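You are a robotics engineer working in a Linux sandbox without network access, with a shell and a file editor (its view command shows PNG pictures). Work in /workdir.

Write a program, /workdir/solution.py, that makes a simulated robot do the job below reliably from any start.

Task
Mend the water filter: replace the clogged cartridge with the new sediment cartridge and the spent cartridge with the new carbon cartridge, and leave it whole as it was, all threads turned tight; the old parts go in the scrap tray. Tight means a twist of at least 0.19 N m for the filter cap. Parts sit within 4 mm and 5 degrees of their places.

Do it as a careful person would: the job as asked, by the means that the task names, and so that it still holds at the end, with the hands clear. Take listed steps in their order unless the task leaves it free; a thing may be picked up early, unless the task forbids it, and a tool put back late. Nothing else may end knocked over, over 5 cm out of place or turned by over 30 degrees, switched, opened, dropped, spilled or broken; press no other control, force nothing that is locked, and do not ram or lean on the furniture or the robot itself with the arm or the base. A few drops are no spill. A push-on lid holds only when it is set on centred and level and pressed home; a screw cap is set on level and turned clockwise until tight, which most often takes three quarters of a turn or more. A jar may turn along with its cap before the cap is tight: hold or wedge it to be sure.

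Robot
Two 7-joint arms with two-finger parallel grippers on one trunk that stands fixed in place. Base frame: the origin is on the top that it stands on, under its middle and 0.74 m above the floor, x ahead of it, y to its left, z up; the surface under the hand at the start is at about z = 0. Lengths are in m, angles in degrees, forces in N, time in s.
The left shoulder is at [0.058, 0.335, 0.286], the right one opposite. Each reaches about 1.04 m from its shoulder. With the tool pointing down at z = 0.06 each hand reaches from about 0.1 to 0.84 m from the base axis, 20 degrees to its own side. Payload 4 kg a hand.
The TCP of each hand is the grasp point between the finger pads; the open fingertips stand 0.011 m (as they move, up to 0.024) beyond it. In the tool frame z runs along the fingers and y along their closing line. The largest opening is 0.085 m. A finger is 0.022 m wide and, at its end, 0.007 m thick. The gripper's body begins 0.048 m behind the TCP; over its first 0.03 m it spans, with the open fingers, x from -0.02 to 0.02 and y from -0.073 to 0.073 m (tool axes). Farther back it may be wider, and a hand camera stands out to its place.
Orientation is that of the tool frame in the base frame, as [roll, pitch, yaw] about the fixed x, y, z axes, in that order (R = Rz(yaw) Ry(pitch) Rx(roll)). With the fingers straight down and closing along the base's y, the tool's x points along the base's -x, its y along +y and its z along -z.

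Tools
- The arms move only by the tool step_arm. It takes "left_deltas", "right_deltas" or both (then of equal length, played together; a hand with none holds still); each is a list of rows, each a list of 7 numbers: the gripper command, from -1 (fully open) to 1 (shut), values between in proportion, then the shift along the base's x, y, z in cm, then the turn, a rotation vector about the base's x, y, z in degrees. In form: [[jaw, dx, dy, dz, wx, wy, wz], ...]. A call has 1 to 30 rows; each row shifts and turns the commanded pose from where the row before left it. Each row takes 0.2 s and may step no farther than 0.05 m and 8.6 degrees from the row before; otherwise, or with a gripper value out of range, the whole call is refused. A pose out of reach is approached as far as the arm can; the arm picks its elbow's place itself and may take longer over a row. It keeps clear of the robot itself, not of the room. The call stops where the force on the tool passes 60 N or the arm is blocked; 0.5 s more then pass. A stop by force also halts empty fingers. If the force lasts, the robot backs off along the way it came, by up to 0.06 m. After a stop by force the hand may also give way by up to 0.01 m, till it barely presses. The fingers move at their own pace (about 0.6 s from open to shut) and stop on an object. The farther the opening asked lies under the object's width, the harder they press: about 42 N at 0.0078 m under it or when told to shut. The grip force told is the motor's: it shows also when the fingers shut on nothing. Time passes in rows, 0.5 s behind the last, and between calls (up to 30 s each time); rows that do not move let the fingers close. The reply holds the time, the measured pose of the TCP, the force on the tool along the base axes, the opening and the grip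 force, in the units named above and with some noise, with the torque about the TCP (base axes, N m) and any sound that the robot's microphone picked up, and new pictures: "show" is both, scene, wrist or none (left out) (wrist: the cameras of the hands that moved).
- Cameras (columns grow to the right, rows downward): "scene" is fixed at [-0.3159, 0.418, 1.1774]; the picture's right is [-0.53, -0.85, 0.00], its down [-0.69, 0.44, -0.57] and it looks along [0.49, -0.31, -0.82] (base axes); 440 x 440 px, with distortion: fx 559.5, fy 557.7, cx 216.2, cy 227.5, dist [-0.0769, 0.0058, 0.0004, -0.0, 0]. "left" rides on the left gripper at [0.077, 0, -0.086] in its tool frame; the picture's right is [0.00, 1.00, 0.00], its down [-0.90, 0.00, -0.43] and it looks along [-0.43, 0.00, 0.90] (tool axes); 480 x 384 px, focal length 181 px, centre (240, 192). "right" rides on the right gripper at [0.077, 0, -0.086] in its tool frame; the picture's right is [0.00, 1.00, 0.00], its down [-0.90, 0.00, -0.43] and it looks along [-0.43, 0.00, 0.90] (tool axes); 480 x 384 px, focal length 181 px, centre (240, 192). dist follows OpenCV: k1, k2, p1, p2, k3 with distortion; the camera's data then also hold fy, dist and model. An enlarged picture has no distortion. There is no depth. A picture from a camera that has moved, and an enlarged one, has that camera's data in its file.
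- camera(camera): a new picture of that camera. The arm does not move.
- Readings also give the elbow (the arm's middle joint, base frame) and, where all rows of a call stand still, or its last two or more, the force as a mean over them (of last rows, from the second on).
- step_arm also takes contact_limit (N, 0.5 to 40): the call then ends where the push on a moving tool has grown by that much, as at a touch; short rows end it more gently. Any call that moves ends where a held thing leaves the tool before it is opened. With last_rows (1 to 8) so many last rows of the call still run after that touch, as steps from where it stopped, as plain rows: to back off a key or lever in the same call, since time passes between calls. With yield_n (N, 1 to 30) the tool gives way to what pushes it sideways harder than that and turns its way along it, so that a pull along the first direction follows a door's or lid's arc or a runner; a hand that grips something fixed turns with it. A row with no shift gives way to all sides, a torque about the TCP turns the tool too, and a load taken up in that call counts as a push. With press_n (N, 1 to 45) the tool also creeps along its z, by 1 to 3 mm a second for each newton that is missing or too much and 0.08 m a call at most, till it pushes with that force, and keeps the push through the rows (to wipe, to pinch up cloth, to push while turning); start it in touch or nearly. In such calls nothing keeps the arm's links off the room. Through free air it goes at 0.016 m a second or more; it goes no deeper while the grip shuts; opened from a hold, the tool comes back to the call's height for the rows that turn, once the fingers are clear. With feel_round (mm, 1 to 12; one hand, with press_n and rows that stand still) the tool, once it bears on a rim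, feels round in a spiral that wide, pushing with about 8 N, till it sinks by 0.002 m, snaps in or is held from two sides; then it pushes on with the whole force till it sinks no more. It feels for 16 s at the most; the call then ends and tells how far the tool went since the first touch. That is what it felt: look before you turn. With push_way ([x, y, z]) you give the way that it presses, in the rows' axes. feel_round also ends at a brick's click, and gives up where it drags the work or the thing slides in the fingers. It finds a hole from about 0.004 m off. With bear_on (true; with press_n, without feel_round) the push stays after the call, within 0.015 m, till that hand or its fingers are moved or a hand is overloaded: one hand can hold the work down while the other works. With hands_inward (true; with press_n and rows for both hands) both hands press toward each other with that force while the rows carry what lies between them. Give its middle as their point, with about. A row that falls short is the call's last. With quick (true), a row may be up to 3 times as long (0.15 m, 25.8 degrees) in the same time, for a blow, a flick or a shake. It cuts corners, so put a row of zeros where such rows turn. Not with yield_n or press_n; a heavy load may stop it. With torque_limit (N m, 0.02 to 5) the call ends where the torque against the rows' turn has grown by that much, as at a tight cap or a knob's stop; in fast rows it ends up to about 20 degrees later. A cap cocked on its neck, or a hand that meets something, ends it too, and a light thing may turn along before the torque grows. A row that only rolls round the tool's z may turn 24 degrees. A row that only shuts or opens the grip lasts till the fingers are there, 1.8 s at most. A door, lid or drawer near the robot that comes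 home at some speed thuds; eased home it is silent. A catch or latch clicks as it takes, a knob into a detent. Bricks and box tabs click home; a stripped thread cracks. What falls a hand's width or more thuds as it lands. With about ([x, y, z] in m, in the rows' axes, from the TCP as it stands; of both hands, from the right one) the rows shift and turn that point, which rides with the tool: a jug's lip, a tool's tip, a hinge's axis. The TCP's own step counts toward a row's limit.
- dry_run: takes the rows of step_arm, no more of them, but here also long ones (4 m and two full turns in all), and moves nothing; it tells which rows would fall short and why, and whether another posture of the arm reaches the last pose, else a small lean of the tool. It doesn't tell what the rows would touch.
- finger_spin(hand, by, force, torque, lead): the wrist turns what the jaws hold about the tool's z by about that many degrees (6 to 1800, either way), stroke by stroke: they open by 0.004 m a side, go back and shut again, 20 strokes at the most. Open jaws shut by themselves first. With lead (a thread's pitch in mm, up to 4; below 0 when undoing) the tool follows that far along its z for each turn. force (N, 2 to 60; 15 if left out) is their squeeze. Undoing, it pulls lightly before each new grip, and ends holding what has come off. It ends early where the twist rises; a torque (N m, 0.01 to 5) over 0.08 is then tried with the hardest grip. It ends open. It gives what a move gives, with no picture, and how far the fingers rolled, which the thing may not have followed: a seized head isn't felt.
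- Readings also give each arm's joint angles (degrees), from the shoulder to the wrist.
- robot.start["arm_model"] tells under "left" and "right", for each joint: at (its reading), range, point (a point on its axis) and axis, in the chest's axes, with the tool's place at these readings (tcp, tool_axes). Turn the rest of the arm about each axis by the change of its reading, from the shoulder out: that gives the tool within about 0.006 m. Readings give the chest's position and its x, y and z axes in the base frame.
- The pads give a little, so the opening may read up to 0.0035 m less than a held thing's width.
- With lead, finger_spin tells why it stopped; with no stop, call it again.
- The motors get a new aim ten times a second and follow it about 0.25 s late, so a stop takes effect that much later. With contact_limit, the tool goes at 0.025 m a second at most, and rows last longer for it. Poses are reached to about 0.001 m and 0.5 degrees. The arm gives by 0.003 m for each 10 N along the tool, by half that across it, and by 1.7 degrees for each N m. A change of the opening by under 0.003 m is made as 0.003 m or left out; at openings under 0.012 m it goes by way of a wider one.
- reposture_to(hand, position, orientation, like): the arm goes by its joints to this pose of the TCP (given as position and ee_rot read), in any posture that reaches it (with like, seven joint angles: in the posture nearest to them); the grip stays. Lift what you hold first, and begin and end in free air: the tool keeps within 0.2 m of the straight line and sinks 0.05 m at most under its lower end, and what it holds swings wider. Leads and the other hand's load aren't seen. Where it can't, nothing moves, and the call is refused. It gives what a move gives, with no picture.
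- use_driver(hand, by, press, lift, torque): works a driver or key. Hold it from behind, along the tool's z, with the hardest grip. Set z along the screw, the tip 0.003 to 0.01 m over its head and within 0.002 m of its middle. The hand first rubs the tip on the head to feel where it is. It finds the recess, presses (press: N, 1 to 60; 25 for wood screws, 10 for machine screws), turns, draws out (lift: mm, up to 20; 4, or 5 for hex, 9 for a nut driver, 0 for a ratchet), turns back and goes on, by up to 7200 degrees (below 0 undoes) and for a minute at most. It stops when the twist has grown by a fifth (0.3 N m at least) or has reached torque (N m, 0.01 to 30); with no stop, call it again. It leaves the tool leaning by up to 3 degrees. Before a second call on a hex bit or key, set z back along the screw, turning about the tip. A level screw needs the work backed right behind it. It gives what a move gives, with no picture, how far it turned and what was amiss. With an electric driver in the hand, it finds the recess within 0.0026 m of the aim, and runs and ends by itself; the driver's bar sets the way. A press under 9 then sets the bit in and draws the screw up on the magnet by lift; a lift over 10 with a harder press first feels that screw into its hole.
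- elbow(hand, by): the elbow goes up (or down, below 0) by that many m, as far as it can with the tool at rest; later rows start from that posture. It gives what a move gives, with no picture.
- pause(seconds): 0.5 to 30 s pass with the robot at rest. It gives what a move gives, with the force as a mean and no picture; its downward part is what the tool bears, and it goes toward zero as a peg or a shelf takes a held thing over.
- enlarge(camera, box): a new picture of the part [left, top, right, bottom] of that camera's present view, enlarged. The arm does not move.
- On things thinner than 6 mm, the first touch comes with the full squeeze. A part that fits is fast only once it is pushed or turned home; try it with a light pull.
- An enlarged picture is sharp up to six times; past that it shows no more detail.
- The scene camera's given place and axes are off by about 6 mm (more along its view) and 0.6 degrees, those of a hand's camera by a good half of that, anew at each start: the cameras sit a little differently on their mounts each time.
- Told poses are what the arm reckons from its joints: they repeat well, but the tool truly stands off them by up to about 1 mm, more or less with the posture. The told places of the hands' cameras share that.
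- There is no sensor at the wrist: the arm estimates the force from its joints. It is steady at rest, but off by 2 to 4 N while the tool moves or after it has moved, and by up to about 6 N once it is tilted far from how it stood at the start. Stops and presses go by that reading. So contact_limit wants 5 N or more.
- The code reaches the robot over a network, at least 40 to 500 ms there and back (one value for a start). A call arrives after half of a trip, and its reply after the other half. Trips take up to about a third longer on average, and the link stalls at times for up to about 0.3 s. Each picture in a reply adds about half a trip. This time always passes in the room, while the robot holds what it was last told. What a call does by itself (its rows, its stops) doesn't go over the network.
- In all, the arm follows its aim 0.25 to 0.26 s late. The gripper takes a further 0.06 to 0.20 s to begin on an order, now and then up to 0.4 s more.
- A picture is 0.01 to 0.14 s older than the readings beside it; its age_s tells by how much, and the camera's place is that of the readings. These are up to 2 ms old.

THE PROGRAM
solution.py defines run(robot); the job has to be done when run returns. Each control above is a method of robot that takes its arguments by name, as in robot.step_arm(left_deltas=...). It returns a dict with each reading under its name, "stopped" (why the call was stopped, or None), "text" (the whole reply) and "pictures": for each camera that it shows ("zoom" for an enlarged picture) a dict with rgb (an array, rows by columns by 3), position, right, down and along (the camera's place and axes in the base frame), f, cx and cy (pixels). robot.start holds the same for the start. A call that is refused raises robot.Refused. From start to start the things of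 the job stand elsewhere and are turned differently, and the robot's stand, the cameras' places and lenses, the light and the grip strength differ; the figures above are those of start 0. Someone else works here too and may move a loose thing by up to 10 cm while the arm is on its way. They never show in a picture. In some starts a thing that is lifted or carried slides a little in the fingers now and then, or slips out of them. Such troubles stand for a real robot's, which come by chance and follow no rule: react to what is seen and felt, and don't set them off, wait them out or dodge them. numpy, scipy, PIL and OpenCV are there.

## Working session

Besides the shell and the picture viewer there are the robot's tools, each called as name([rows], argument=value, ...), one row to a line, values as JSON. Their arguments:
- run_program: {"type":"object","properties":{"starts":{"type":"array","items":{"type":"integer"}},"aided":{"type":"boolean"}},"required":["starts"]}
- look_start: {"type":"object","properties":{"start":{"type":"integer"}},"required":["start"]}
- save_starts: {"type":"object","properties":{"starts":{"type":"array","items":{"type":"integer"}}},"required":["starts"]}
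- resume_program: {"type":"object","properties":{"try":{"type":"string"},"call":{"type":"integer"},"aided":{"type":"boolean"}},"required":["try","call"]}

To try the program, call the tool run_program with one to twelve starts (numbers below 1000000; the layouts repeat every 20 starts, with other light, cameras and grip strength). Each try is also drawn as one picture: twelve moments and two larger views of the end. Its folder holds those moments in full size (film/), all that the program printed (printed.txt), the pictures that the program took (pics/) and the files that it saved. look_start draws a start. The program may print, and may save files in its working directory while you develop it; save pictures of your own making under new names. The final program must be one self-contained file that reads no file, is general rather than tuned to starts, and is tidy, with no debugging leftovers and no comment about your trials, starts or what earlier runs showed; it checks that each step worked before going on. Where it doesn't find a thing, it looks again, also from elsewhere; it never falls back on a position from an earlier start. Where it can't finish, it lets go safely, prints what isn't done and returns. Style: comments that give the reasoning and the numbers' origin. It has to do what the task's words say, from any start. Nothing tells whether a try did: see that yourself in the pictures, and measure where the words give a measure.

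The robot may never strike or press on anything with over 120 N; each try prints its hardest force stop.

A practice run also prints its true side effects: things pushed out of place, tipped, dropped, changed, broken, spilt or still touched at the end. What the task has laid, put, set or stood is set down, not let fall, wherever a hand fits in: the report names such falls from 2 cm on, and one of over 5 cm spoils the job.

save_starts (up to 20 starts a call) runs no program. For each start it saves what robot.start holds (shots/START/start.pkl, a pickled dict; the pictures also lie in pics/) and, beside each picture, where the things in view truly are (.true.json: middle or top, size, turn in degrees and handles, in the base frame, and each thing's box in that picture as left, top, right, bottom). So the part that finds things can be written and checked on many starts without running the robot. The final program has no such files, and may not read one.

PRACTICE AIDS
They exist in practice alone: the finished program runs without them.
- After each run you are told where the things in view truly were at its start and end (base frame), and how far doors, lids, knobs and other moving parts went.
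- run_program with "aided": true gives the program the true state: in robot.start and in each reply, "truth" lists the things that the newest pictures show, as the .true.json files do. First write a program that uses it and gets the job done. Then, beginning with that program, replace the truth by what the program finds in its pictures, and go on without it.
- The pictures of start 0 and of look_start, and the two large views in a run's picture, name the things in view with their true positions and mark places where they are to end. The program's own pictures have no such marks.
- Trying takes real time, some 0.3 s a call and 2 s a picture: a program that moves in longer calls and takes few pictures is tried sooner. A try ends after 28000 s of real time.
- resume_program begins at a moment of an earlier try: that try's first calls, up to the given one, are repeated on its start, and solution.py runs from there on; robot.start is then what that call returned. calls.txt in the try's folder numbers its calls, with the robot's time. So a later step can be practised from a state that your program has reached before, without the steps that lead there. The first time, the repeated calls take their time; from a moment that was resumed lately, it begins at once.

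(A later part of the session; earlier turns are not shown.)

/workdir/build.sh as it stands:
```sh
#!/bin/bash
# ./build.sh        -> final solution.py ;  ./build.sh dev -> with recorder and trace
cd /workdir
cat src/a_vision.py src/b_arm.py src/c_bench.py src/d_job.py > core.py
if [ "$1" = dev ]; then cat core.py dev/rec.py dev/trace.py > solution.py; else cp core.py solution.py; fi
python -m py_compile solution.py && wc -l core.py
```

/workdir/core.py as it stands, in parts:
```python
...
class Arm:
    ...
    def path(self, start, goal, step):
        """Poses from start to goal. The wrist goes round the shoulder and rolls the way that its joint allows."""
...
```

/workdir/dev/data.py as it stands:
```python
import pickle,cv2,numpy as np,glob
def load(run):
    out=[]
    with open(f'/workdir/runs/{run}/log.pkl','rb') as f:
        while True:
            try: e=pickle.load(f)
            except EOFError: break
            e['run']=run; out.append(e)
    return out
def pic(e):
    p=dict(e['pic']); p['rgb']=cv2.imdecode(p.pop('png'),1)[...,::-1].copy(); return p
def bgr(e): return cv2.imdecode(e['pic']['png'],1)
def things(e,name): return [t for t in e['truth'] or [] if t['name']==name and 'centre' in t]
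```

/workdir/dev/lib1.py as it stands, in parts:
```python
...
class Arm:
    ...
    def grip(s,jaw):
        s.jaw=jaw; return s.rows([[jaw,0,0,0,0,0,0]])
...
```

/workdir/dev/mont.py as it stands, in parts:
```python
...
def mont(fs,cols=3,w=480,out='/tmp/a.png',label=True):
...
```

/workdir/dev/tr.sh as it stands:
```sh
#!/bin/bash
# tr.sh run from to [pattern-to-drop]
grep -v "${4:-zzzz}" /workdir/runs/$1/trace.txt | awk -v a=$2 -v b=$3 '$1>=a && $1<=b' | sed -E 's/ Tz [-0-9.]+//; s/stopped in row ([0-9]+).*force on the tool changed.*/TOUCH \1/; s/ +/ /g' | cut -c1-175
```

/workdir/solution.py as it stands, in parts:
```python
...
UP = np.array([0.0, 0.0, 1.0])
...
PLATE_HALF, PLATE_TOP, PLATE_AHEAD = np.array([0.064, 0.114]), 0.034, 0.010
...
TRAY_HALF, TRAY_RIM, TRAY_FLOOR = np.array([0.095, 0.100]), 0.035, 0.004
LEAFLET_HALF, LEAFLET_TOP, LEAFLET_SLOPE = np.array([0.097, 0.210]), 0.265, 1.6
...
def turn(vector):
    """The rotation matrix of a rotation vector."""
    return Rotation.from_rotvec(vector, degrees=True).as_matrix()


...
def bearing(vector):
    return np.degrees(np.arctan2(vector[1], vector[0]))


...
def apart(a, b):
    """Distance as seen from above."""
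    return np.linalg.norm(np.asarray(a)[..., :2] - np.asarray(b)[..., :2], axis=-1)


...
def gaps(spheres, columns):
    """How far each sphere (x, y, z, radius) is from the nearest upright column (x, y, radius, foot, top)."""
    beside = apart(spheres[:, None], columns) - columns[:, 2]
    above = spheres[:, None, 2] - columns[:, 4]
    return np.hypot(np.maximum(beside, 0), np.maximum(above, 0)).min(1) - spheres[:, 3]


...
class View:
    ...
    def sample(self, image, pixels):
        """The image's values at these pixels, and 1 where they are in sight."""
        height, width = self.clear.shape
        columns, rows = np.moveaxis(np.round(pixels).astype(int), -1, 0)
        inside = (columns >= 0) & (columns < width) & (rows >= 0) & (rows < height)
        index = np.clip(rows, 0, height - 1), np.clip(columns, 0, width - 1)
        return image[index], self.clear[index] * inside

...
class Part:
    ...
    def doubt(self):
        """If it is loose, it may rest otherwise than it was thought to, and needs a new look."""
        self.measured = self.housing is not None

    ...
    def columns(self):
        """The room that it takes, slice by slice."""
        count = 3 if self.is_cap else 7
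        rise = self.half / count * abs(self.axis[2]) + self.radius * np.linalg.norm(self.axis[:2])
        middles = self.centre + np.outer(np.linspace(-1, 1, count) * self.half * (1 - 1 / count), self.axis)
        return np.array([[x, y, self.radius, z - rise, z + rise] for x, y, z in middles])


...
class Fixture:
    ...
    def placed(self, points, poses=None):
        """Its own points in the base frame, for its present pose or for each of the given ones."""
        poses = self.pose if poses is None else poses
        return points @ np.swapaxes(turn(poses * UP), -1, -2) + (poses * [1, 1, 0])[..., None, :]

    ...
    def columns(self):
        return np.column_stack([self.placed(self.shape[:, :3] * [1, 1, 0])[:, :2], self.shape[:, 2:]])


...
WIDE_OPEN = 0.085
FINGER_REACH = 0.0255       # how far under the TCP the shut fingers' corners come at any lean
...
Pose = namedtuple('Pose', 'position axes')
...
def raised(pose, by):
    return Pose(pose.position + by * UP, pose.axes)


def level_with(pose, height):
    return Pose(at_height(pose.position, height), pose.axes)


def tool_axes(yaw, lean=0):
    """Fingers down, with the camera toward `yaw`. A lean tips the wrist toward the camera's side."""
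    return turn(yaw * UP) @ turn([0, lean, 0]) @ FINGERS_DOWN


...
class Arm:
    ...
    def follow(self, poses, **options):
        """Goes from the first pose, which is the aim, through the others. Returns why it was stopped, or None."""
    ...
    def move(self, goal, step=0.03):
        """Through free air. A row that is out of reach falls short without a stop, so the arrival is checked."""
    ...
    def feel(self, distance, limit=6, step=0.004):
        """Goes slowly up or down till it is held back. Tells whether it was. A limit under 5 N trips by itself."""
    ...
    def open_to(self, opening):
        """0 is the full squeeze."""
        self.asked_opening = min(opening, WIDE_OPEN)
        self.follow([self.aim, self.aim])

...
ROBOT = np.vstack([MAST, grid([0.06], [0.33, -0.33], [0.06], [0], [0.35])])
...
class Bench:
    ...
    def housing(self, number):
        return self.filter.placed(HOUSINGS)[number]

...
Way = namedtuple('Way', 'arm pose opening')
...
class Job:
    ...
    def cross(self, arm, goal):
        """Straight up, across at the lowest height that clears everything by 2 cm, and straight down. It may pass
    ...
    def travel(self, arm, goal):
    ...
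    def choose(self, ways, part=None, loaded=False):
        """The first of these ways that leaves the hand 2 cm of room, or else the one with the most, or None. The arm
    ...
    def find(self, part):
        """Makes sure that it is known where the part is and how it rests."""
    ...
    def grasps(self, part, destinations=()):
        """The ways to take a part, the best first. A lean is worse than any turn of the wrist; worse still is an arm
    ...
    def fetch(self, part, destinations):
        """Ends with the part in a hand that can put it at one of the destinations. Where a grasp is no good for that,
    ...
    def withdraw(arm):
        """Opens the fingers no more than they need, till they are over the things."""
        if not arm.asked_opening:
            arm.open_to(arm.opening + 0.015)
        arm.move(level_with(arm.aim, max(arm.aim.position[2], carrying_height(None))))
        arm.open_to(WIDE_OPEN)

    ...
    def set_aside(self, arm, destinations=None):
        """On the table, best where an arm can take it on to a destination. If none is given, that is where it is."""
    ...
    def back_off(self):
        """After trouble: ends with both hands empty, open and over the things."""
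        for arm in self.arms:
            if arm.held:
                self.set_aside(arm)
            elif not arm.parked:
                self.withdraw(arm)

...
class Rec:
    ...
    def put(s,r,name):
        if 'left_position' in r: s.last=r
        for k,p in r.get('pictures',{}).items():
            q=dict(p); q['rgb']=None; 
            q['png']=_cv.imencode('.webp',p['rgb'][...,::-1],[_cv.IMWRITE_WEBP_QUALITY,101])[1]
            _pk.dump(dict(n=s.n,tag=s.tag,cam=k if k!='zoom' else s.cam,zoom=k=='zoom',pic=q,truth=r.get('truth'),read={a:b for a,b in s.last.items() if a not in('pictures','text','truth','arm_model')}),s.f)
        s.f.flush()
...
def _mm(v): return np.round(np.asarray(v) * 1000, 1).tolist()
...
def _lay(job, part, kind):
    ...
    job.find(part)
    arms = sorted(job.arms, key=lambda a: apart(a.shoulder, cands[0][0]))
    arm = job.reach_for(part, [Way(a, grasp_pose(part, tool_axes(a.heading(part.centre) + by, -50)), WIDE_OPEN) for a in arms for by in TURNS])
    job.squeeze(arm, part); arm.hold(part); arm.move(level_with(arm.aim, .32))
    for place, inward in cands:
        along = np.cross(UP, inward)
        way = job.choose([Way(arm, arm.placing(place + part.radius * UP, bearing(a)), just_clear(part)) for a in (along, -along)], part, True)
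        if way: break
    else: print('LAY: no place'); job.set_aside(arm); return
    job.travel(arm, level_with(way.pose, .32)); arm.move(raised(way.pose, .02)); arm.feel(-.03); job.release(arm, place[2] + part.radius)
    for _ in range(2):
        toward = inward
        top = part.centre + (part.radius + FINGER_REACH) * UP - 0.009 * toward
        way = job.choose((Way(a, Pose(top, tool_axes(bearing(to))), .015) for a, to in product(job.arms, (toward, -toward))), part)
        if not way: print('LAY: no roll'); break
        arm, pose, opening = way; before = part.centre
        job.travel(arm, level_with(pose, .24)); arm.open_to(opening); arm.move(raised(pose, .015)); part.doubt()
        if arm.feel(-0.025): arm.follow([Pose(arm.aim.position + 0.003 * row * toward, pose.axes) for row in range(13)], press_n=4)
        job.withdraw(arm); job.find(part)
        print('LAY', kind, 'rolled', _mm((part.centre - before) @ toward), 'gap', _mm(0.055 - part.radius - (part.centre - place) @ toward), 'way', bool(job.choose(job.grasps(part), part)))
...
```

```bash
cd /workdir && cat > dev/lay.py <<'E'

# ---- development only: lays a new cartridge against something, then sees whether it is taken and stood up again
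import random as _random
def _lay(job, part, kind):
    b = job.bench; cands = []; G = 0.07
    def sides(fix, half, ahead, gap, ns=([1, 0], [-1, 0], [0, 1], [0, -1])):
        for n in ns:
            n = np.array([*n, 0.]); t = np.cross(UP, n)
            for s in (0, 0.02, -0.02):
                p = n * (np.abs(n[:2]) @ half + gap) + s * t + [ahead, 0, 0]
                cands.append((fix.placed(p[None])[0], turn(fix.pose * UP) @ -n))
    if kind == 'plate': sides(b.filter, PLATE_HALF, PLATE_AHEAD, G, ([-1, 0], [0, -1], [0, 1]))
    if kind == 'tray': sides(b.tray, TRAY_HALF, 0, G)
    if kind == 'intray':
        sides(b.tray, TRAY_HALF, 0, -G - .005); cands = [(p + TRAY_FLOOR * UP, -n) for p, n in cands[::3]]
    if kind == 'leaflet': sides(b.leaflet, LEAFLET_HALF, 0, G, ([-1, 0],))
    _random.shuffle(cands)
    cols = np.vstack([b.columns(part), ROBOT])
    def free(p, n): return gaps(np.array([[*(p + s * np.cross(UP, n)), part.radius] for s in (-.07, 0, .07)]), cols).min() > 0.02
    cands = [c for c in cands if free(*c) and (kind == 'intray' or b.bare[apart(b.cells, c[0]) < .04].mean() > .5)]
    if not cands: print('LAY: no place', kind); return
    arm = job.fetch(part, [cands[0][0]])
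    for place, inward in cands:
        along = np.cross(UP, inward); ways = []
        for a in (along, -along):
            axes = tool_axes(bearing(a), 35); centre = place - 0.065 * a - part.radius * np.cos(.61) * a + part.half * np.sin(.61) * a + (part.half * np.cos(.61) + part.radius * np.sin(.61)) * UP
            ways.append(Way(arm, Pose(centre - axes @ arm.grip[0], axes), WIDE_OPEN))
        way = job.choose(ways, part, True)
        if way: break
    else: print('LAY: no way', kind); job.set_aside(arm); return
    job.travel(arm, level_with(way.pose, .32)); arm.move(raised(way.pose, .025)); arm.feel(-.035)
    arm.held = None; part.lost = True; part.measured = False; arm.open_to(.06); arm.open_to(.06); job.withdraw(arm); job.find(part)
    for _ in range(5):
        if not part.lying: print('LAY: stands'); break
        toward = np.cross(UP, part.axis); toward = toward * np.sign(toward @ inward)
        top = part.centre + (part.radius + FINGER_REACH) * UP - 0.009 * toward
        way = job.choose((Way(a, Pose(top, tool_axes(bearing(to))), .015) for a, to in product(job.arms, (toward, -toward))), part)
        if not way: print('LAY: no roll'); break
        arm, pose, opening = way; before = part.centre; gap = G - part.radius - (part.centre - place) @ inward
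        if gap < 0.003: break
        job.travel(arm, level_with(pose, .24)); arm.open_to(opening); arm.move(raised(pose, .015)); part.doubt()
        if arm.feel(-0.025): arm.follow([Pose(arm.aim.position + min(0.003, gap / 6) * row * toward, pose.axes) for row in range(13)], press_n=4)
        job.withdraw(arm); job.find(part)
        print(' rolled', _mm((part.centre - before) @ toward), end='')
    print(' LAY', kind, 'gap', _mm(G - part.radius - (part.centre - place) @ inward), 'way', bool(job.choose(job.grasps(part), part)))
_steps = Job.steps
def _test_steps(self):
    _random.seed(int(abs(sum(self.robot.start['left_position'])) * 1e5))
    s = _steps(self)[:5]; b = self.bench
    kinds = _random.sample(['plate', 'tray', 'intray', 'plate'], 2)
    for part, kind in zip(b.new, kinds):
        def stand(part=part):
            arm = self.fetch(part, [b.housing(0)]); self.set_aside(arm); print('STOOD', part.name)
        def lay(part=part, kind=kind):
            try: _lay(self, part, kind)
            except Trouble as t: print('LAY trouble', t); self.back_off()
        s += [('lay ' + kind, lay), ('stand', stand)]
    return s + [('away', self.clear_away)]
Job.steps = _test_steps
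E
./build.sh dev; cat dev/lay.py >> solution.py; python -m py_compile solution.py
```

```text
1633 core.py
```

run_program(starts=[0,4,11], aided=true)

```text
start 0: the program ran to its end; ended at 340 s after 186 calls; force stops 0; side effects: none; picture: runs/024_start0/film.png
truly, at the start (base frame, m): sediment cartridge middle [0.251, 0.265, 0.063], turned 91.0 degrees; carbon cartridge middle [0.332, 0.221, 0.063], turned 120.0 degrees; filter cap middle [0.255, 0.058, 0.146], turned -90.0 degrees; filter cap middle [0.255, -0.058, 0.146], turned -90.0 degrees; clogged cartridge middle [0.255, 0.058, 0.101], turned -90.0 degrees; spent cartridge middle [0.255, -0.058, 0.101], turned -90.0 degrees; scrap tray top [0.245, -0.29, 0.004], turned -90.0 degrees; leaflet middle [0.545, 0.035, 0.133], turned -85.0 degrees; water filter middle [0.283, 0.009, 0.068], turned -90.0 degrees; scrap tray middle [0.245, -0.29, 0.018], turned -90.0 degrees
truly, at the end (base frame, m): sediment cartridge middle [0.3, 0.321, 0.063], turned 107.0 degrees; carbon cartridge middle [0.32, 0.199, 0.063], turned -20.0 degrees; filter cap middle [0.255, 0.058, 0.146], turned -90.0 degrees; filter cap middle [0.255, -0.058, 0.146], turned -90.0 degrees; clogged cartridge middle [0.256, 0.058, 0.101], turned -90.0 degrees; spent cartridge middle [0.256, -0.058, 0.101], turned -90.0 degrees; scrap tray top [0.245, -0.29, 0.004], turned -90.0 degrees
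LAY: no place intray
STOOD sediment cartridge
 rolled 13.0LAY: no roll
 LAY plate gap 45.3 way True
STOOD carbon cartridge
The filter is mended.
end  340.3 #186

start 4: the program ran to its end; ended at 1312 s after 654 calls; force stops 0; side effects: none; picture: runs/024_start4/film.png
truly, at the start (base frame, m): sediment cartridge middle [0.137, 0.199, 0.063], turned 95.0 degrees; carbon cartridge middle [0.139, 0.006, 0.063], turned 102.0 degrees; filter cap middle [0.255, 0.008, 0.146], turned -90.0 degrees; filter cap middle [0.255, -0.108, 0.146], turned -90.0 degrees; clogged cartridge middle [0.255, 0.008, 0.101], turned -90.0 degrees; spent cartridge middle [0.255, -0.108, 0.101], turned -90.0 degrees; scrap tray top [0.245, -0.34, 0.004], turned -90.0 degrees; leaflet middle [0.517, -0.089, 0.133], turned -92.0 degrees; scrap tray middle [0.245, -0.34, 0.018], turned -90.0 degrees; water filter middle [0.283, -0.041, 0.068], turned -90.0 degrees
truly, at the end (base frame, m): sediment cartridge middle [0.52, 0.22, 0.063], turned -2.0 degrees; carbon cartridge middle [-0.03, 0.206, 0.02], turned -20.0 degrees; filter cap middle [0.255, 0.008, 0.146], turned -90.0 degrees; filter cap middle [0.255, -0.108, 0.146], turned -90.0 degrees; clogged cartridge middle [0.255, 0.008, 0.101], turned -90.0 degrees; spent cartridge middle [0.255, -0.108, 0.101], turned -90.0 degrees; scrap tray top [0.245, -0.34, 0.004], turned -90.0 degrees
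 rolled 8.3 rolled 4.0 rolled 3.7 rolled -1.3 rolled 14.0 LAY plate gap 26.2 way True
STOOD sediment cartridge
 rolled 2.5 rolled 1.1 rolled -16.1 rolled -8.0 rolled 3.7 LAY plate gap 65.7 way True
 668.1 #314 Trying to stand: the carbon cartridge slipped out of the fingers.
 682.5 #326 Trying to stand: the carbon cartridge is not where it was.
 697.0 #337 Trying to stand: the carbon cartridge is not where it was.
 816.7 #401 heard thud
 816.7 #401 Trying to stand: the carbon cartridge slipped out of the fingers.
 918.7 #452 heard thud
 918.7 #452 Trying to stand: the carbon cartridge slipped out of the fingers.
1039.8 #513 Trying to stand: the carbon cartridge is not where it seemed to be.
1139.3 #564 Trying to stand: the carbon cartridge is not where it seemed to be.
1155.0 #572 Trying to stand: the carbon cartridge is not where it seemed to be.
1209.3 #601 Trying to stand: the carbon cartridge is not where it seemed to be.
1302.5 #651 Trying to stand: the carbon cartridge is not where it seemed to be.
Not done: stand, away.
end 1312.0 #654

start 11: the program ran to its end; ended at 819 s after 392 calls; force stops 0; side effects: scrap tray was pushed out of place; scrap tray is still touched; picture: runs/024_start11/film.png
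truly, at the start (base frame, m): sediment cartridge middle [0.424, 0.225, 0.063], turned -40.0 degrees; carbon cartridge middle [0.254, 0.234, 0.063], turned 154.0 degrees; filter cap middle [0.355, 0.058, 0.146], turned -90.0 degrees; filter cap middle [0.355, -0.058, 0.146], turned -90.0 degrees; clogged cartridge middle [0.355, 0.058, 0.101], turned -90.0 degrees; spent cartridge middle [0.355, -0.058, 0.101], turned -90.0 degrees; scrap tray top [0.345, -0.29, 0.004], turned -90.0 degrees; leaflet middle [0.659, 0.063, 0.133], turned -92.0 degrees; water filter middle [0.383, 0.009, 0.068], turned -90.0 degrees; scrap tray middle [0.345, -0.29, 0.018], turned -90.0 degrees
truly, at the end (base frame, m): sediment cartridge middle [0.297, -0.149, 0.02], turned 36.0 degrees; carbon cartridge middle [0.539, -0.24, 0.063], turned -157.0 degrees; filter cap middle [0.355, 0.058, 0.146], turned -90.0 degrees; filter cap middle [0.355, -0.058, 0.146], turned -90.0 degrees; clogged cartridge middle [0.355, 0.058, 0.101], turned -90.0 degrees; spent cartridge middle [0.355, -0.058, 0.101], turned -90.0 degrees; scrap tray top [0.137, -0.015, 0.028], turned 65.0 degrees
 rolled -9.4 rolled 2.6 rolled -2.8 rolled -3.8 rolled 4.5 LAY plate gap 58.5 way True
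STOOD sediment cartridge
 rolled 10.0 rolled 26.9 rolled 7.5 LAY tray gap -1.8 way True
 520.3 #251 Trying to stand: the fingers missed the carbon cartridge.
 548.5 #266 Trying to stand: the fingers missed the carbon cartridge.
 596.1 #289 heard thud, thud
 596.1 #289 Trying to stand: the carbon cartridge slipped out of the fingers.
 636.3 #306 Trying to stand: the carbon cartridge is not where it was.
STOOD carbon cartridge
The filter is mended.
end  818.5 #392
```

```bash
cd /workdir && dev/tr.sh 024_start11 490 600 "fit " | sed -E 's/\[-?[0-9]+, -?[0-9]+, -?[0-9]+, -?[0-9]+, -?[0-9]+, -?[0-9]+, -?[0-9]+\]//' | cut -c1-150 | head -110
```

```text
 490.3 #236 step_arm r [0.3058, -0.4118, 0.063] [180.0, 0.2, 87.4] F [1.9, 1.2, 4.2] op 0.0152  
 492.6 #237 step_arm r [0.3048, -0.4118, 0.24] [180.0, 0.2, 87.4] F [-1.5, 2.2, -2.0] op 0.0152  
 494.2 #238 step_arm r [0.3049, -0.4119, 0.2399] [-179.9, 0.2, 87.4] F [-1.5, 2.1, -2.1] op 0.085  
 494.2 #238 examine carbon cartridge
 498.0 #239 step_arm r [0.3058, -0.4147, 0.2396] [180.0, 0.2, -17.5] F [1.1, 1.6, 0.2] op 0.085  
 499.2 #240 step_arm r [0.3051, -0.4139, 0.2398] [180.0, 0.1, -17.4] F [1.2, 1.5, -0.3] op 0.085  
 499.2 #241 TRACK carbon cartridge [ 0.305 -0.4134 0.0195] -> [ 0.304 -0.4043 0.0195] (array([1., 0., 0.]), 'err [50.0, -638.3, -43.5] tilt 0') cpu 0.
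 499.2 #242 -> examine carbon cartridge [305.0, -405.9, 19.5] [ 0.9993 -0.0374 0. ] err [51.0, -639.9, -43.5] tilt 0
 499.2 #242 ===== stand
 499.2 #242 make_room carbon cartridge
 499.2 #242 pick carbon cartridge 
 499.2 #242 reach_for carbon cartridge 
 499.2 #242 hover carbon cartridge 
 503.7 #243 step_arm r [0.3228, -0.4073, 0.2405] [-179.9, 14.9, -2.2] F [-0.9, 0.4, -1.6] op 0.085  
 505.1 #244 step_arm r [0.3223, -0.4066, 0.19] [180.0, 14.9, -2.2] F [-2.0, 1.5, -0.3] op 0.085  
 505.1 #244 sight right carbon cartridge
 505.1 #245 TRACK tray [ 0.341 -0.289 -1.3333] -> [ 0.34 -0.283 0. ] cpu 0.1
 505.1 #246 -> sight right carbon cartridge [305.3, -406.7, 19.5] z 19.1 err [51.3, -640.7, -43.5] tilt 0
 508.1 #247 step_arm r [0.3224, -0.4067, 0.1903] [180.0, 14.9, -2.2] F [-2.0, 1.4, -0.2] op 0.085  
 509.3 #248 step_arm r [0.3228, -0.4074, 0.19] [180.0, 14.9, -2.2] F [-1.9, 1.0, -1.0] op 0.085  
 511.3 #249 step_arm r [0.3225, -0.4075, 0.0874] [180.0, 14.9, -2.2] F [1.1, 1.4, 0.1] op 0.085  
 514.5 #250 step_arm r [0.322, -0.4077, 0.0271] [-179.9, 14.9, -2.2] F [0.8, 1.0, -0.1] op 0.085  
 520.3 #251 step_arm r [0.3225, -0.4074, 0.0282] [-179.4, 14.9, -1.9] F [1.1, 1.9, -0.9] op 0.0421  
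 520.3 #251 !!!!! TROUBLE the fingers missed the carbon cartridge
 520.3 #251 back_off 
 521.5 #252 step_arm r [0.3223, -0.4075, 0.0282] [-179.9, 14.9, -2.5] F [1.7, 1.7, -2.6] op 0.0569  
 524.1 #253 step_arm r [0.3223, -0.4074, 0.2408] [-179.9, 14.8, -2.5] F [-0.1, 2.6, -1.3] op 0.0569  
 525.5 #254 step_arm r [0.3224, -0.4075, 0.2406] [-179.9, 14.9, -2.4] F [-0.1, 2.5, -1.3] op 0.0846  
 525.5 #254 make_room carbon cartridge
 525.5 #254 examine carbon cartridge
 527.2 #255 step_arm r [0.3046, -0.4072, 0.2402] [179.9, -0.1, -16.1] F [0.2, 1.3, 0.7] op 0.0846  
 527.2 #256 TRACK tray [ 0.34 -0.283 0. ] -> [ 0.3473 -0.2899 -2.5714] cpu 0.2
 527.2 #257 -> examine carbon cartridge [304.9, -411.4, 19.5] [ 0.9995 -0.0304 0. ] err [50.9, -645.4, -43.5] tilt 0
 527.2 #257 pick carbon cartridge 
 527.2 #257 reach_for carbon cartridge 
 527.2 #257 hover carbon cartridge 
 532.0 #258 step_arm r [0.3387, -0.4127, 0.2404] [179.9, 29.7, -1.5] F [-0.1, 1.9, -2.9] op 0.0846  
 533.4 #259 step_arm r [0.3386, -0.4119, 0.1904] [179.9, 30.0, -1.6] F [1.2, 1.9, 0.6] op 0.0846  
 533.4 #259 sight right carbon cartridge
 533.4 #261 -> sight right carbon cartridge [304.9, -412.4, 19.5] z 19.3 err [50.9, -646.4, -43.5] tilt 0
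 536.4 #262 step_arm r [0.3386, -0.412, 0.1906] [179.9, 29.9, -1.6] F [1.1, 2.0, 0.7] op 0.0846  
 537.6 #263 step_arm r [0.3382, -0.4139, 0.1909] [179.9, 29.9, -2.1] F [1.6, 2.6, 0.8] op 0.0846  
 539.5 #264 step_arm r [0.3384, -0.4138, 0.088] [179.9, 30.0, -2.1] F [0.9, 1.5, -0.8] op 0.0846  
 542.7 #265 step_arm r [0.3382, -0.4135, 0.0281] [179.9, 30.0, -2.1] F [0.9, 2.9, -0.1] op 0.0846  
 548.5 #266 step_arm r [0.339, -0.4137, 0.0287] [-179.8, 29.9, -1.9] F [2.1, 1.1, 3.5] op 0.0421  
 548.5 #266 !!!!! TROUBLE the fingers missed the carbon cartridge
 548.5 #266 back_off 
 549.7 #267 step_arm r [0.3383, -0.414, 0.0282] [-179.7, 30.0, -1.9] F [0.7, 1.9, 0.0] op 0.0577  
 552.3 #268 step_arm r [0.3388, -0.4135, 0.2416] [-179.8, 29.9, -1.9] F [1.0, 4.4, -1.4] op 0.0577  
 553.5 #269 step_arm r [0.3389, -0.4137, 0.2391] [-179.7, 30.0, -2.4] F [0.8, 3.4, -1.4] op 0.0577  
 554.9 #270 step_arm r [0.339, -0.4136, 0.2392] [-179.8, 29.9, -2.4] F [0.8, 3.3, -1.4] op 0.085  
 554.9 #270 make_room carbon cartridge
 554.9 #270 examine carbon cartridge
 556.9 #271 step_arm r [0.3042, -0.4132, 0.239] [-180.0, 0.1, -17.7] F [1.5, 2.5, -0.4] op 0.085  
 556.9 #273 -> examine carbon cartridge [304.9, -413.3, 19.5] [ 0.9994 -0.0334 0. ] err [50.9, -647.3, -43.5] tilt 0
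 556.9 #273 pick carbon cartridge 
 556.9 #273 reach_for carbon cartridge 
 556.9 #273 hover carbon cartridge 
 561.2 #274 step_arm r [0.3225, -0.4149, 0.2389] [-180.0, 15.1, -2.1] F [-0.1, 2.0, -2.2] op 0.085  
 562.4 #275 step_arm r [0.3225, -0.4131, 0.2405] [-180.0, 15.0, -2.1] F [-0.7, 1.5, -1.0] op 0.085  
 563.8 #276 step_arm r [0.3224, -0.4132, 0.1903] [-180.0, 15.0, -2.1] F [0.5, 1.3, -0.1] op 0.085  
 563.8 #276 sight right carbon cartridge
 563.8 #278 -> sight right carbon cartridge [305.5, -413.7, 19.5] z 19.3 err [51.5, -647.7, -43.5] tilt 0
 566.8 #279 step_arm r [0.3223, -0.4133, 0.1905] [-180.0, 15.0, -2.2] F [0.5, 1.1, -0.1] op 0.085  
 567.9 #280 step_arm r [0.3223, -0.4133, 0.1904] [-180.0, 15.0, -2.2] F [0.5, 1.2, -0.1] op 0.085  
 569.8 #281 step_arm r [0.3227, -0.4138, 0.088] [-180.0, 15.0, -2.1] F [-0.5, 2.3, -1.1] op 0.085  
 573.0 #282 step_arm r [0.3227, -0.4139, 0.0277] [-179.9, 15.1, -2.1] F [-0.3, 1.9, 0.6] op 0.085  
 578.8 #283 step_arm r [0.3228, -0.4137, 0.0286] [-179.6, 14.9, -2.0] F [-0.1, 0.8, -1.9] op 0.0417  
 582.2 #284 step_arm r [0.3223, -0.4142, 0.3203] [179.8, 15.1, -2.2] F [-0.8, 2.3, -2.3] op 0.0417  
 582.2 #284 set_down right 
 582.2 #284 carry right 
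 588.7 #285 step_arm r [0.2149, 0.0517, 0.3205] [179.7, 15.0, 150.1] F [0.0, 1.1, -4.1] op 0.0417  
 588.7 #286 check_grip right 
 588.7 #287 -> check_grip right [-14.6, 0.0, 15.1] [ 0.9632 0. -0.2689] err [-22.8, -190.1, 246.7] tilt 0
 588.7 #287 lower right 
 593.3 #288 step_arm r [0.184, 0.0696, 0.3207] [179.7, 15.5, 150.0] F [2.8, -0.4, -3.6] op 0.0417  
 596.1 #289 step_arm r [0.1811, 0.0726, 0.0722] [-178.9, 16.3, 151.0] F [-3.5, -0.7, 26.2] op 0.0051  {'heard': 'thud, thud'}
 596.1 #289 !!!!! TROUBLE the carbon cartridge slipped out of the fingers
 596.1 #289 back_off 
 598.3 #290 step_arm r [0.1818, 0.0722, 0.0734] [-177.6, 16.1, 151.8] F [0.8, 0.4, -0.8] op 0.0199  
```

View /workdir/runs/024_start11/film.png

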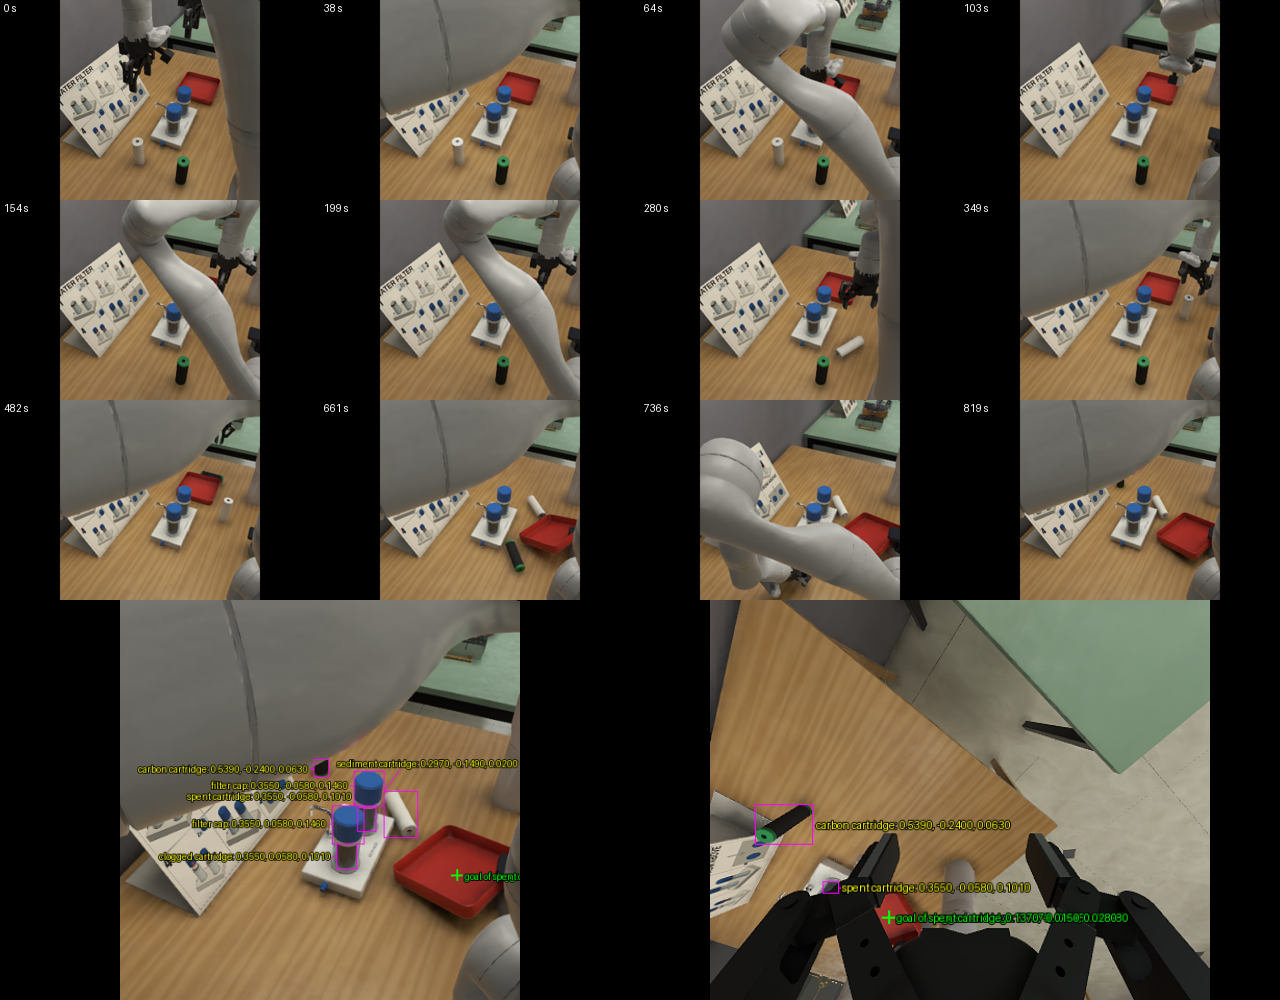

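```bash
cd /workdir && S='s/\[-?[0-9]+, -?[0-9]+, -?[0-9]+, -?[0-9]+, -?[0-9]+, -?[0-9]+, -?[0-9]+\]//'; dev/tr.sh 024_start4 618 700 "fit \|hover \|reach_for\|make_room" | sed -E "$S; s/err \[.*//" | cut -c1-140 | head -70; echo ...;  dev/tr.sh 024_start4 785 817 "fit \|hover \|reach_for\|make_room" | sed -E "$S; s/err \[.*//" | cut -c1-140 | tail -16
```

```text
 621.1 #288 step_arm r [0.2594, 0.1396, 0.3199] [180.0, -50.0, 151.8] F [2.8, 0.4, -2.5] op 0.0387  
 621.1 #289 check_grip right 
 621.1 #290 -> check_grip right [-27.9, 0.0, 35.6] [ 0.7649 -0. -0.6441] 
 621.1 #290 lower right 
 624.8 #291 step_arm r [0.2283, 0.1553, 0.3197] [180.0, -49.9, 151.9] F [2.0, 1.1, -1.9] op 0.0387  
 627.1 #292 step_arm r [0.2283, 0.1557, 0.1361] [-180.0, -49.8, 151.8] F [4.4, 0.5, -2.0] op 0.0387  
 630.5 #293 step_arm r [0.2286, 0.1553, 0.1062] [-179.9, -49.9, 151.8] F [1.9, -0.4, 1.0] op 0.0387  TOUCH 13
 630.5 #293 -> lower right True -0.6
 630.5 #293 release right 
 631.6 #294 step_arm r [0.2287, 0.1554, 0.1061] [-179.8, -49.9, 151.7] F [1.7, -0.2, 0.3] op 0.0537  
 633.5 #295 step_arm r [0.2285, 0.1556, 0.2408] [-179.9, -49.9, 151.8] F [0.9, 0.3, -2.5] op 0.0539  
 634.7 #296 step_arm r [0.2286, 0.1556, 0.2406] [-179.9, -49.9, 151.7] F [0.9, 0.0, -2.5] op 0.0851  
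 634.7 #296 examine carbon cartridge
 636.4 #297 step_arm r [0.2281, 0.1553, 0.3006] [-179.9, -49.8, 151.8] F [3.6, -0.2, -0.2] op 0.0851  
 643.2 #298 step_arm r [0.4228, -0.5592, 0.3636] [-179.9, -0.1, -9.0] F [3.1, 1.1, -0.4] op 0.0851  
 645.7 #299 step_arm r [0.3043, -0.6501, 0.3799] [179.9, -0.1, -52.2] F [0.3, 0.2, -1.7] op 0.0851  
 647.0 #300 reposture_to r [0.3047, -0.6498, 0.3798] [179.9, -0.1, -52.1] F [1.3, -0.2, -1.3] op 0.0851  
 651.2 #301 step_arm l [0.2203, 0.1601, 0.2389] [-180.0, 0.0, -47.4] F [-0.4, -0.3, 0.2] op 0.0851  
 651.2 #303 -> examine carbon cartridge [222.2, 160.9, 62.5] [0. 0. 1.] 
 651.2 #303 pick carbon cartridge 
 655.2 #304 step_arm l [0.2217, 0.1613, 0.2392] [179.9, 0.0, -46.8] F [-0.8, -0.5, 0.3] op 0.0851  
 656.8 #305 step_arm l [0.222, 0.1608, 0.1891] [180.0, 0.0, -46.9] F [0.8, 0.1, 0.3] op 0.0851  
 656.8 #305 sight left carbon cartridge
 656.8 #307 -> sight left carbon cartridge [222.4, 161.0, 62.5] z 62.1 
 659.0 #308 step_arm l [0.2221, 0.1608, 0.1892] [180.0, 0.0, -46.8] F [0.9, 0.1, 0.3] op 0.0851  
 660.1 #309 step_arm l [0.2218, 0.1614, 0.1828] [179.9, 0.0, -46.8] F [-0.2, -1.2, 0.3] op 0.0851  
 663.3 #310 step_arm l [0.2223, 0.1613, 0.1217] [179.9, 0.1, -46.8] F [-0.3, 0.3, 1.0] op 0.0851  
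 663.3 #310 sight left carbon cartridge
 663.3 #312 -> sight left carbon cartridge [222.3, 161.0, 62.5] z 61.8 
 666.7 #313 step_arm l [0.2223, 0.1613, 0.1225] [180.0, 0.0, -46.8] F [0.0, -0.2, 0.8] op 0.0385  
 668.1 #314 step_arm l [0.2226, 0.1613, 0.2145] [-179.7, -0.1, -46.8] F [-0.1, 1.1, 0.0] op 0.0084  stopped in row 4 (left hand): the held t
 668.1 #314 !!!!! TROUBLE the carbon cartridge slipped out of the fingers
 668.1 #314 back_off 
 669.3 #315 step_arm l [0.2227, 0.1611, 0.2142] [-179.8, 0.0, -46.8] F [-0.5, 0.6, -0.2] op 0.0229  
 670.5 #316 step_arm l [0.2226, 0.1607, 0.2402] [-179.8, 0.0, -46.8] F [-0.9, 0.6, -1.5] op 0.0229  
 672.0 #317 step_arm l [0.2224, 0.1609, 0.24] [-179.8, 0.0, -46.8] F [-1.2, 0.4, -1.6] op 0.0851  
 672.0 #317 look_round 
 674.2 #318 step_arm l [0.2229, 0.161, 0.3797] [179.9, 0.2, 0.0] F [-0.5, 1.4, -1.2] op 0.0851  
 674.2 #319 TRACK carbon cartridge [0.223 0.1613 0.1545] -> [0.38 0.2776 0.0195] (array([-0.891, 0.454, 0. ]), '
 674.2 #319 examine carbon cartridge
 677.1 #320 step_arm l [0.3795, 0.2775, 0.24] [-180.0, 0.0, -10.0] F [0.2, 0.5, -1.2] op 0.0851  
 677.1 #322 -> examine carbon cartridge [380.8, 277.7, 19.5] [-0.8921 0.4518 0. ] 
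 677.1 #322 pick carbon cartridge 
 681.2 #323 step_arm l [0.3807, 0.2776, 0.24] [-179.9, -0.1, -26.7] F [-0.5, 0.6, -0.2] op 0.0851  
 682.5 #324 step_arm l [0.3806, 0.2769, 0.1898] [-179.9, -0.1, -26.6] F [-0.2, -0.4, -0.4] op 0.0851  
 682.5 #324 sight left carbon cartridge
 682.5 #326 !!!!! TROUBLE the carbon cartridge is not where it was
 682.5 #326 back_off 
 685.2 #327 step_arm l [0.3806, 0.277, 0.2404] [-179.9, -0.2, -26.6] F [0.0, 0.2, -1.1] op 0.0851  
 686.2 #328 step_arm l [0.3806, 0.2771, 0.2401] [-179.9, -0.1, -26.6] F [-0.1, 0.2, -1.1] op 0.0851  
 686.2 #328 look_round 
 688.3 #329 step_arm l [0.3806, 0.2774, 0.38] [179.9, -0.3, -70.1] F [-0.7, -0.1, -0.2] op 0.0851  
 688.3 #330 TRACK carbon cartridge [0.3808 0.2777 0.0195] -> [0.38 0.2776 0.0195] (array([-0.891, 0.454, 0. ]), '
 688.3 #330 examine carbon cartridge
 691.6 #331 step_arm l [0.3796, 0.277, 0.2393] [179.8, -0.1, -10.2] F [-0.8, 0.7, 1.7] op 0.0851  
 691.6 #333 -> examine carbon cartridge [381.0, 277.9, 19.5] [-0.8943 0.4476 0. ] 
 691.6 #333 pick carbon cartridge 
 695.7 #334 step_arm l [0.3804, 0.2775, 0.2396] [179.9, -0.1, -26.4] F [-1.5, 0.3, -0.3] op 0.0851  
 697.0 #335 step_arm l [0.3809, 0.278, 0.1898] [179.9, -0.1, -26.4] F [-0.5, 0.8, -0.2] op 0.0851  
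 697.0 #335 sight left carbon cartridge
 697.0 #337 !!!!! TROUBLE the carbon cartridge is not where it was
 697.0 #337 back_off 
 699.8 #338 step_arm l [0.3806, 0.2782, 0.2399] [179.9, -0.2, -26.4] F [-0.9, 0.7, -0.9] op 0.0851  
...
 785.5 #388 pick carbon cartridge 
 791.4 #389 step_arm l [0.3036, 0.6512, 0.38] [180.0, 0.0, 52.1] F [-0.8, -0.9, -0.1] op 0.0851  
 793.7 #390 reposture_to l [0.3042, 0.6501, 0.38] [179.9, 0.0, 52.1] F [-0.3, -1.5, -0.3] op 0.0851  
 800.6 #391 step_arm r [0.3341, 0.0501, 0.2567] [-179.8, 25.8, 158.8] F [-0.1, -1.1, 0.4] op 0.0851  
 802.3 #392 step_arm r [0.2774, 0.1552, 0.24] [-179.9, 40.1, -173.1] F [2.4, 0.9, -1.8] op 0.0851  
 803.7 #393 step_arm r [0.2781, 0.1557, 0.1902] [-179.9, 40.1, -173.2] F [-0.7, 0.1, -0.5] op 0.0851  
 803.7 #393 sight right carbon cartridge
 803.7 #395 -> sight right carbon cartridge [320.3, 159.7, 19.5] z 18.8 
 806.6 #396 step_arm r [0.2782, 0.1557, 0.1903] [-179.9, 40.1, -173.2] F [-0.8, 0.0, -0.4] op 0.0532  
 807.8 #397 step_arm r [0.2763, 0.1547, 0.1908] [-180.0, 40.1, -173.7] F [-0.1, 0.8, -1.1] op 0.0532  
 809.5 #398 step_arm r [0.2771, 0.1544, 0.0871] [-179.9, 40.1, -173.6] F [-1.5, -0.1, 1.0] op 0.0532  
 812.6 #399 step_arm r [0.2764, 0.1549, 0.0277] [-179.9, 40.1, -173.6] F [-0.7, -0.6, 0.7] op 0.0532  
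 814.5 #400 step_arm r [0.2764, 0.155, 0.0275] [-179.9, 40.1, -173.7] F [-0.4, -0.1, 0.8] op 0.0387  
 816.7 #401 step_arm r [0.2769, 0.1545, 0.2168] [-180.0, 39.9, -173.5] F [1.5, 1.0, -2.2] op 0.0004  stopped in row 8 (right hand): the held
 816.7 #401 !!!!! TROUBLE the carbon cartridge slipped out of the fingers
 816.7 #401 back_off 
```

View /workdir/runs/024_start4/film.png

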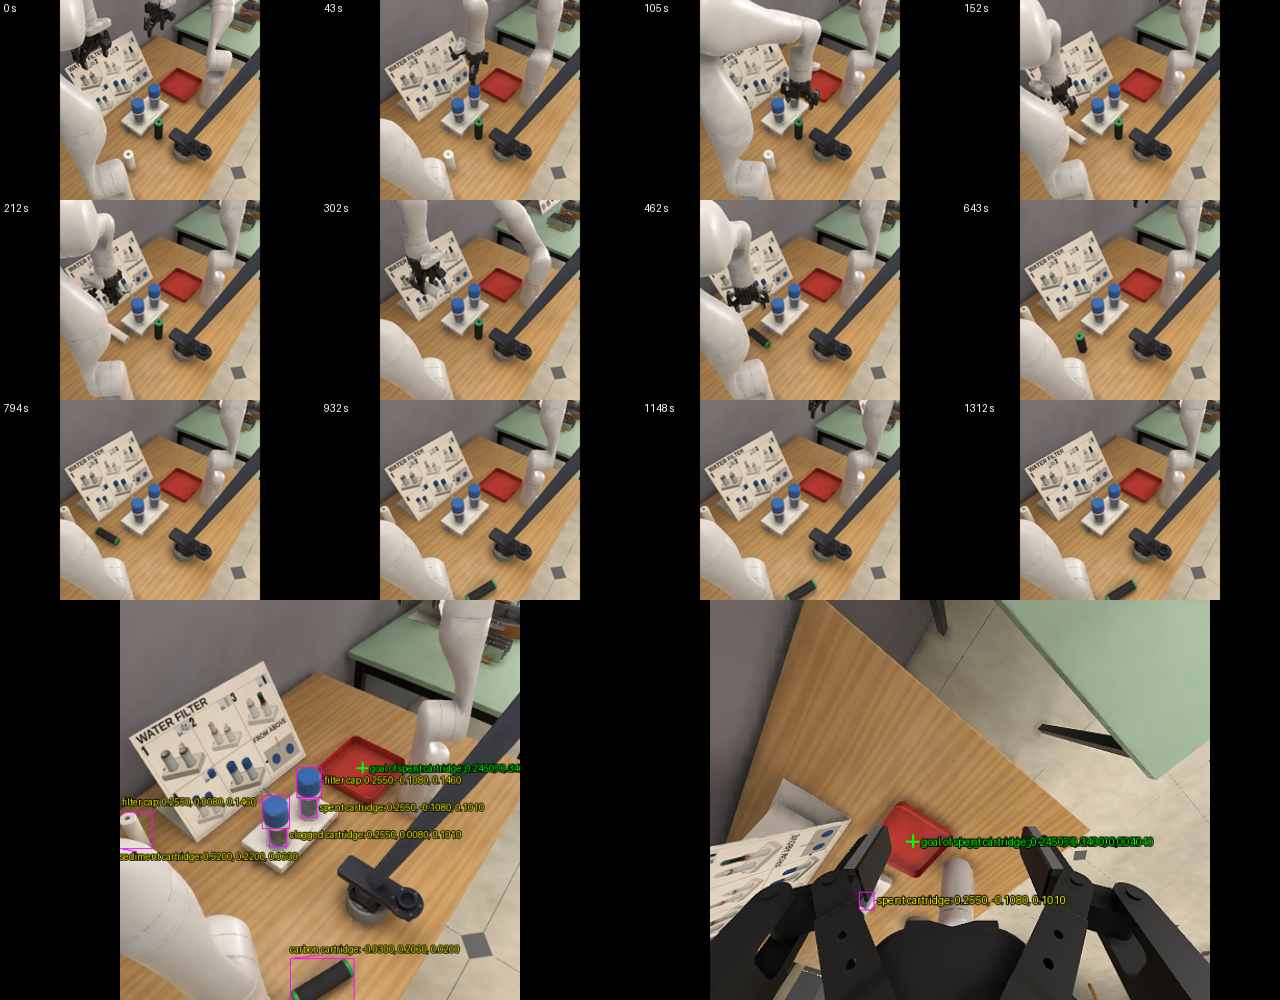

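```bash
cd /workdir && S='s/\[-?[0-9]+, -?[0-9]+, -?[0-9]+, -?[0-9]+, -?[0-9]+, -?[0-9]+, -?[0-9]+\]//'; grep -B1 -A1 "op 0.015.*force on the tool" runs/024_start4/trace.txt | sed -E "$S; s/ Tz [-0-9.]+//; s/ +/ /g" | cut -c1-110 | head -24; grep -h "op 0.0[345]" runs/02[12]_*/trace.txt | grep -o "op 0.0[0-9]*" | sort | uniq -c | awk '{printf "%s:%s ", $3,$1}'; echo; grep "fit q" runs/024_start4/trace.txt | awk '$1>670 && $1<720' | cut -c1-120
cat > dev/q2.py <<'E'
import sys; sys.path[:0]=['/workdir','/workdir/dev']
import data, mont
run=sys.argv[1]; ns=[int(a) for a in sys.argv[2:]]
mont.mont([data.bgr(e) for e in data.load(run) if e['n'] in ns],cols=min(3,len(ns)),w=420)
E
python dev/q2.py 024_start4 322 325 326
```

```text
 156.2 #72 step_arm l [0.2973, 0.1476, 0.0789] [179.9, 0.2, 92.3] F [-1.0, 0.2, 0.5] op 0.0152 
 158.2 #73 step_arm l [0.2972, 0.1474, 0.0627] [179.9, 0.2, 92.3] F [-0.6, 0.4, 1.2] op 0.0152 stopped in row 
 161.3 #74 step_arm l [0.2989, 0.1106, 0.0631] [-180.0, 0.1, 92.3] F [-1.3, 2.1, 6.2] op 0.0152 
--
 229.8 #104 step_arm l [0.2971, 0.132, 0.0787] [-179.9, -0.2, 92.3] F [0.0, -0.1, 1.5] op 0.0152 
 231.9 #105 step_arm l [0.2968, 0.1315, 0.0625] [-179.9, -0.2, 92.3] F [-0.9, 0.3, 1.3] op 0.0152 stopped in r
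 235.1 #106 step_arm l [0.2987, 0.0962, 0.0629] [-179.9, -0.3, 92.3] F [0.1, 1.2, 4.3] op 0.0152 
--
 253.8 #114 step_arm l [0.2954, 0.1334, 0.0791] [-179.9, 0.0, 92.1] F [-0.2, 0.7, -0.1] op 0.0152 
 255.9 #115 step_arm l [0.2956, 0.1333, 0.0624] [-179.9, 0.0, 92.1] F [-0.7, -0.6, 0.1] op 0.0152 stopped in r
 259.1 #116 step_arm l [0.297, 0.0965, 0.063] [-180.0, -0.1, 92.1] F [-0.9, 0.8, 6.2] op 0.0156 
--
 522.2 #246 step_arm l [0.2725, 0.1378, 0.0795] [-179.8, 0.0, 88.1] F [-0.8, 1.0, 0.0] op 0.0152 
 524.2 #247 step_arm l [0.272, 0.1376, 0.0625] [-179.8, 0.0, 88.1] F [-0.9, 0.0, -0.1] op 0.0152 stopped in ro
 527.4 #248 step_arm l [0.2723, 0.1012, 0.0626] [180.0, 0.0, 88.2] F [0.0, 0.5, 4.6] op 0.0152 
0.0383:23 0.0384:31 0.0385:11 0.0386:7 0.0387:55 0.0388:40 0.0389:175 0.0391:25 0.0392:119 0.0393:41 0.0394:10 0.0439:4 0.044:2 0.0445:2 0.0532:4 0.0534:2 0.0535:10 0.0536:34 0.0537:8 0.054:31 0.0541:25 0.0543:2 0.0544:8 0.0545:2 0.0547:4 0.0548:22 0.0549:6 0.055:2 0.0567:30 0.0568:37 0.0569:2 0.0571:88 0.0572:214 0.0573:24 0.0575:192 0.0576:182 0.0577:85 0.0578:70 0.058:188 0.0581:99 
```

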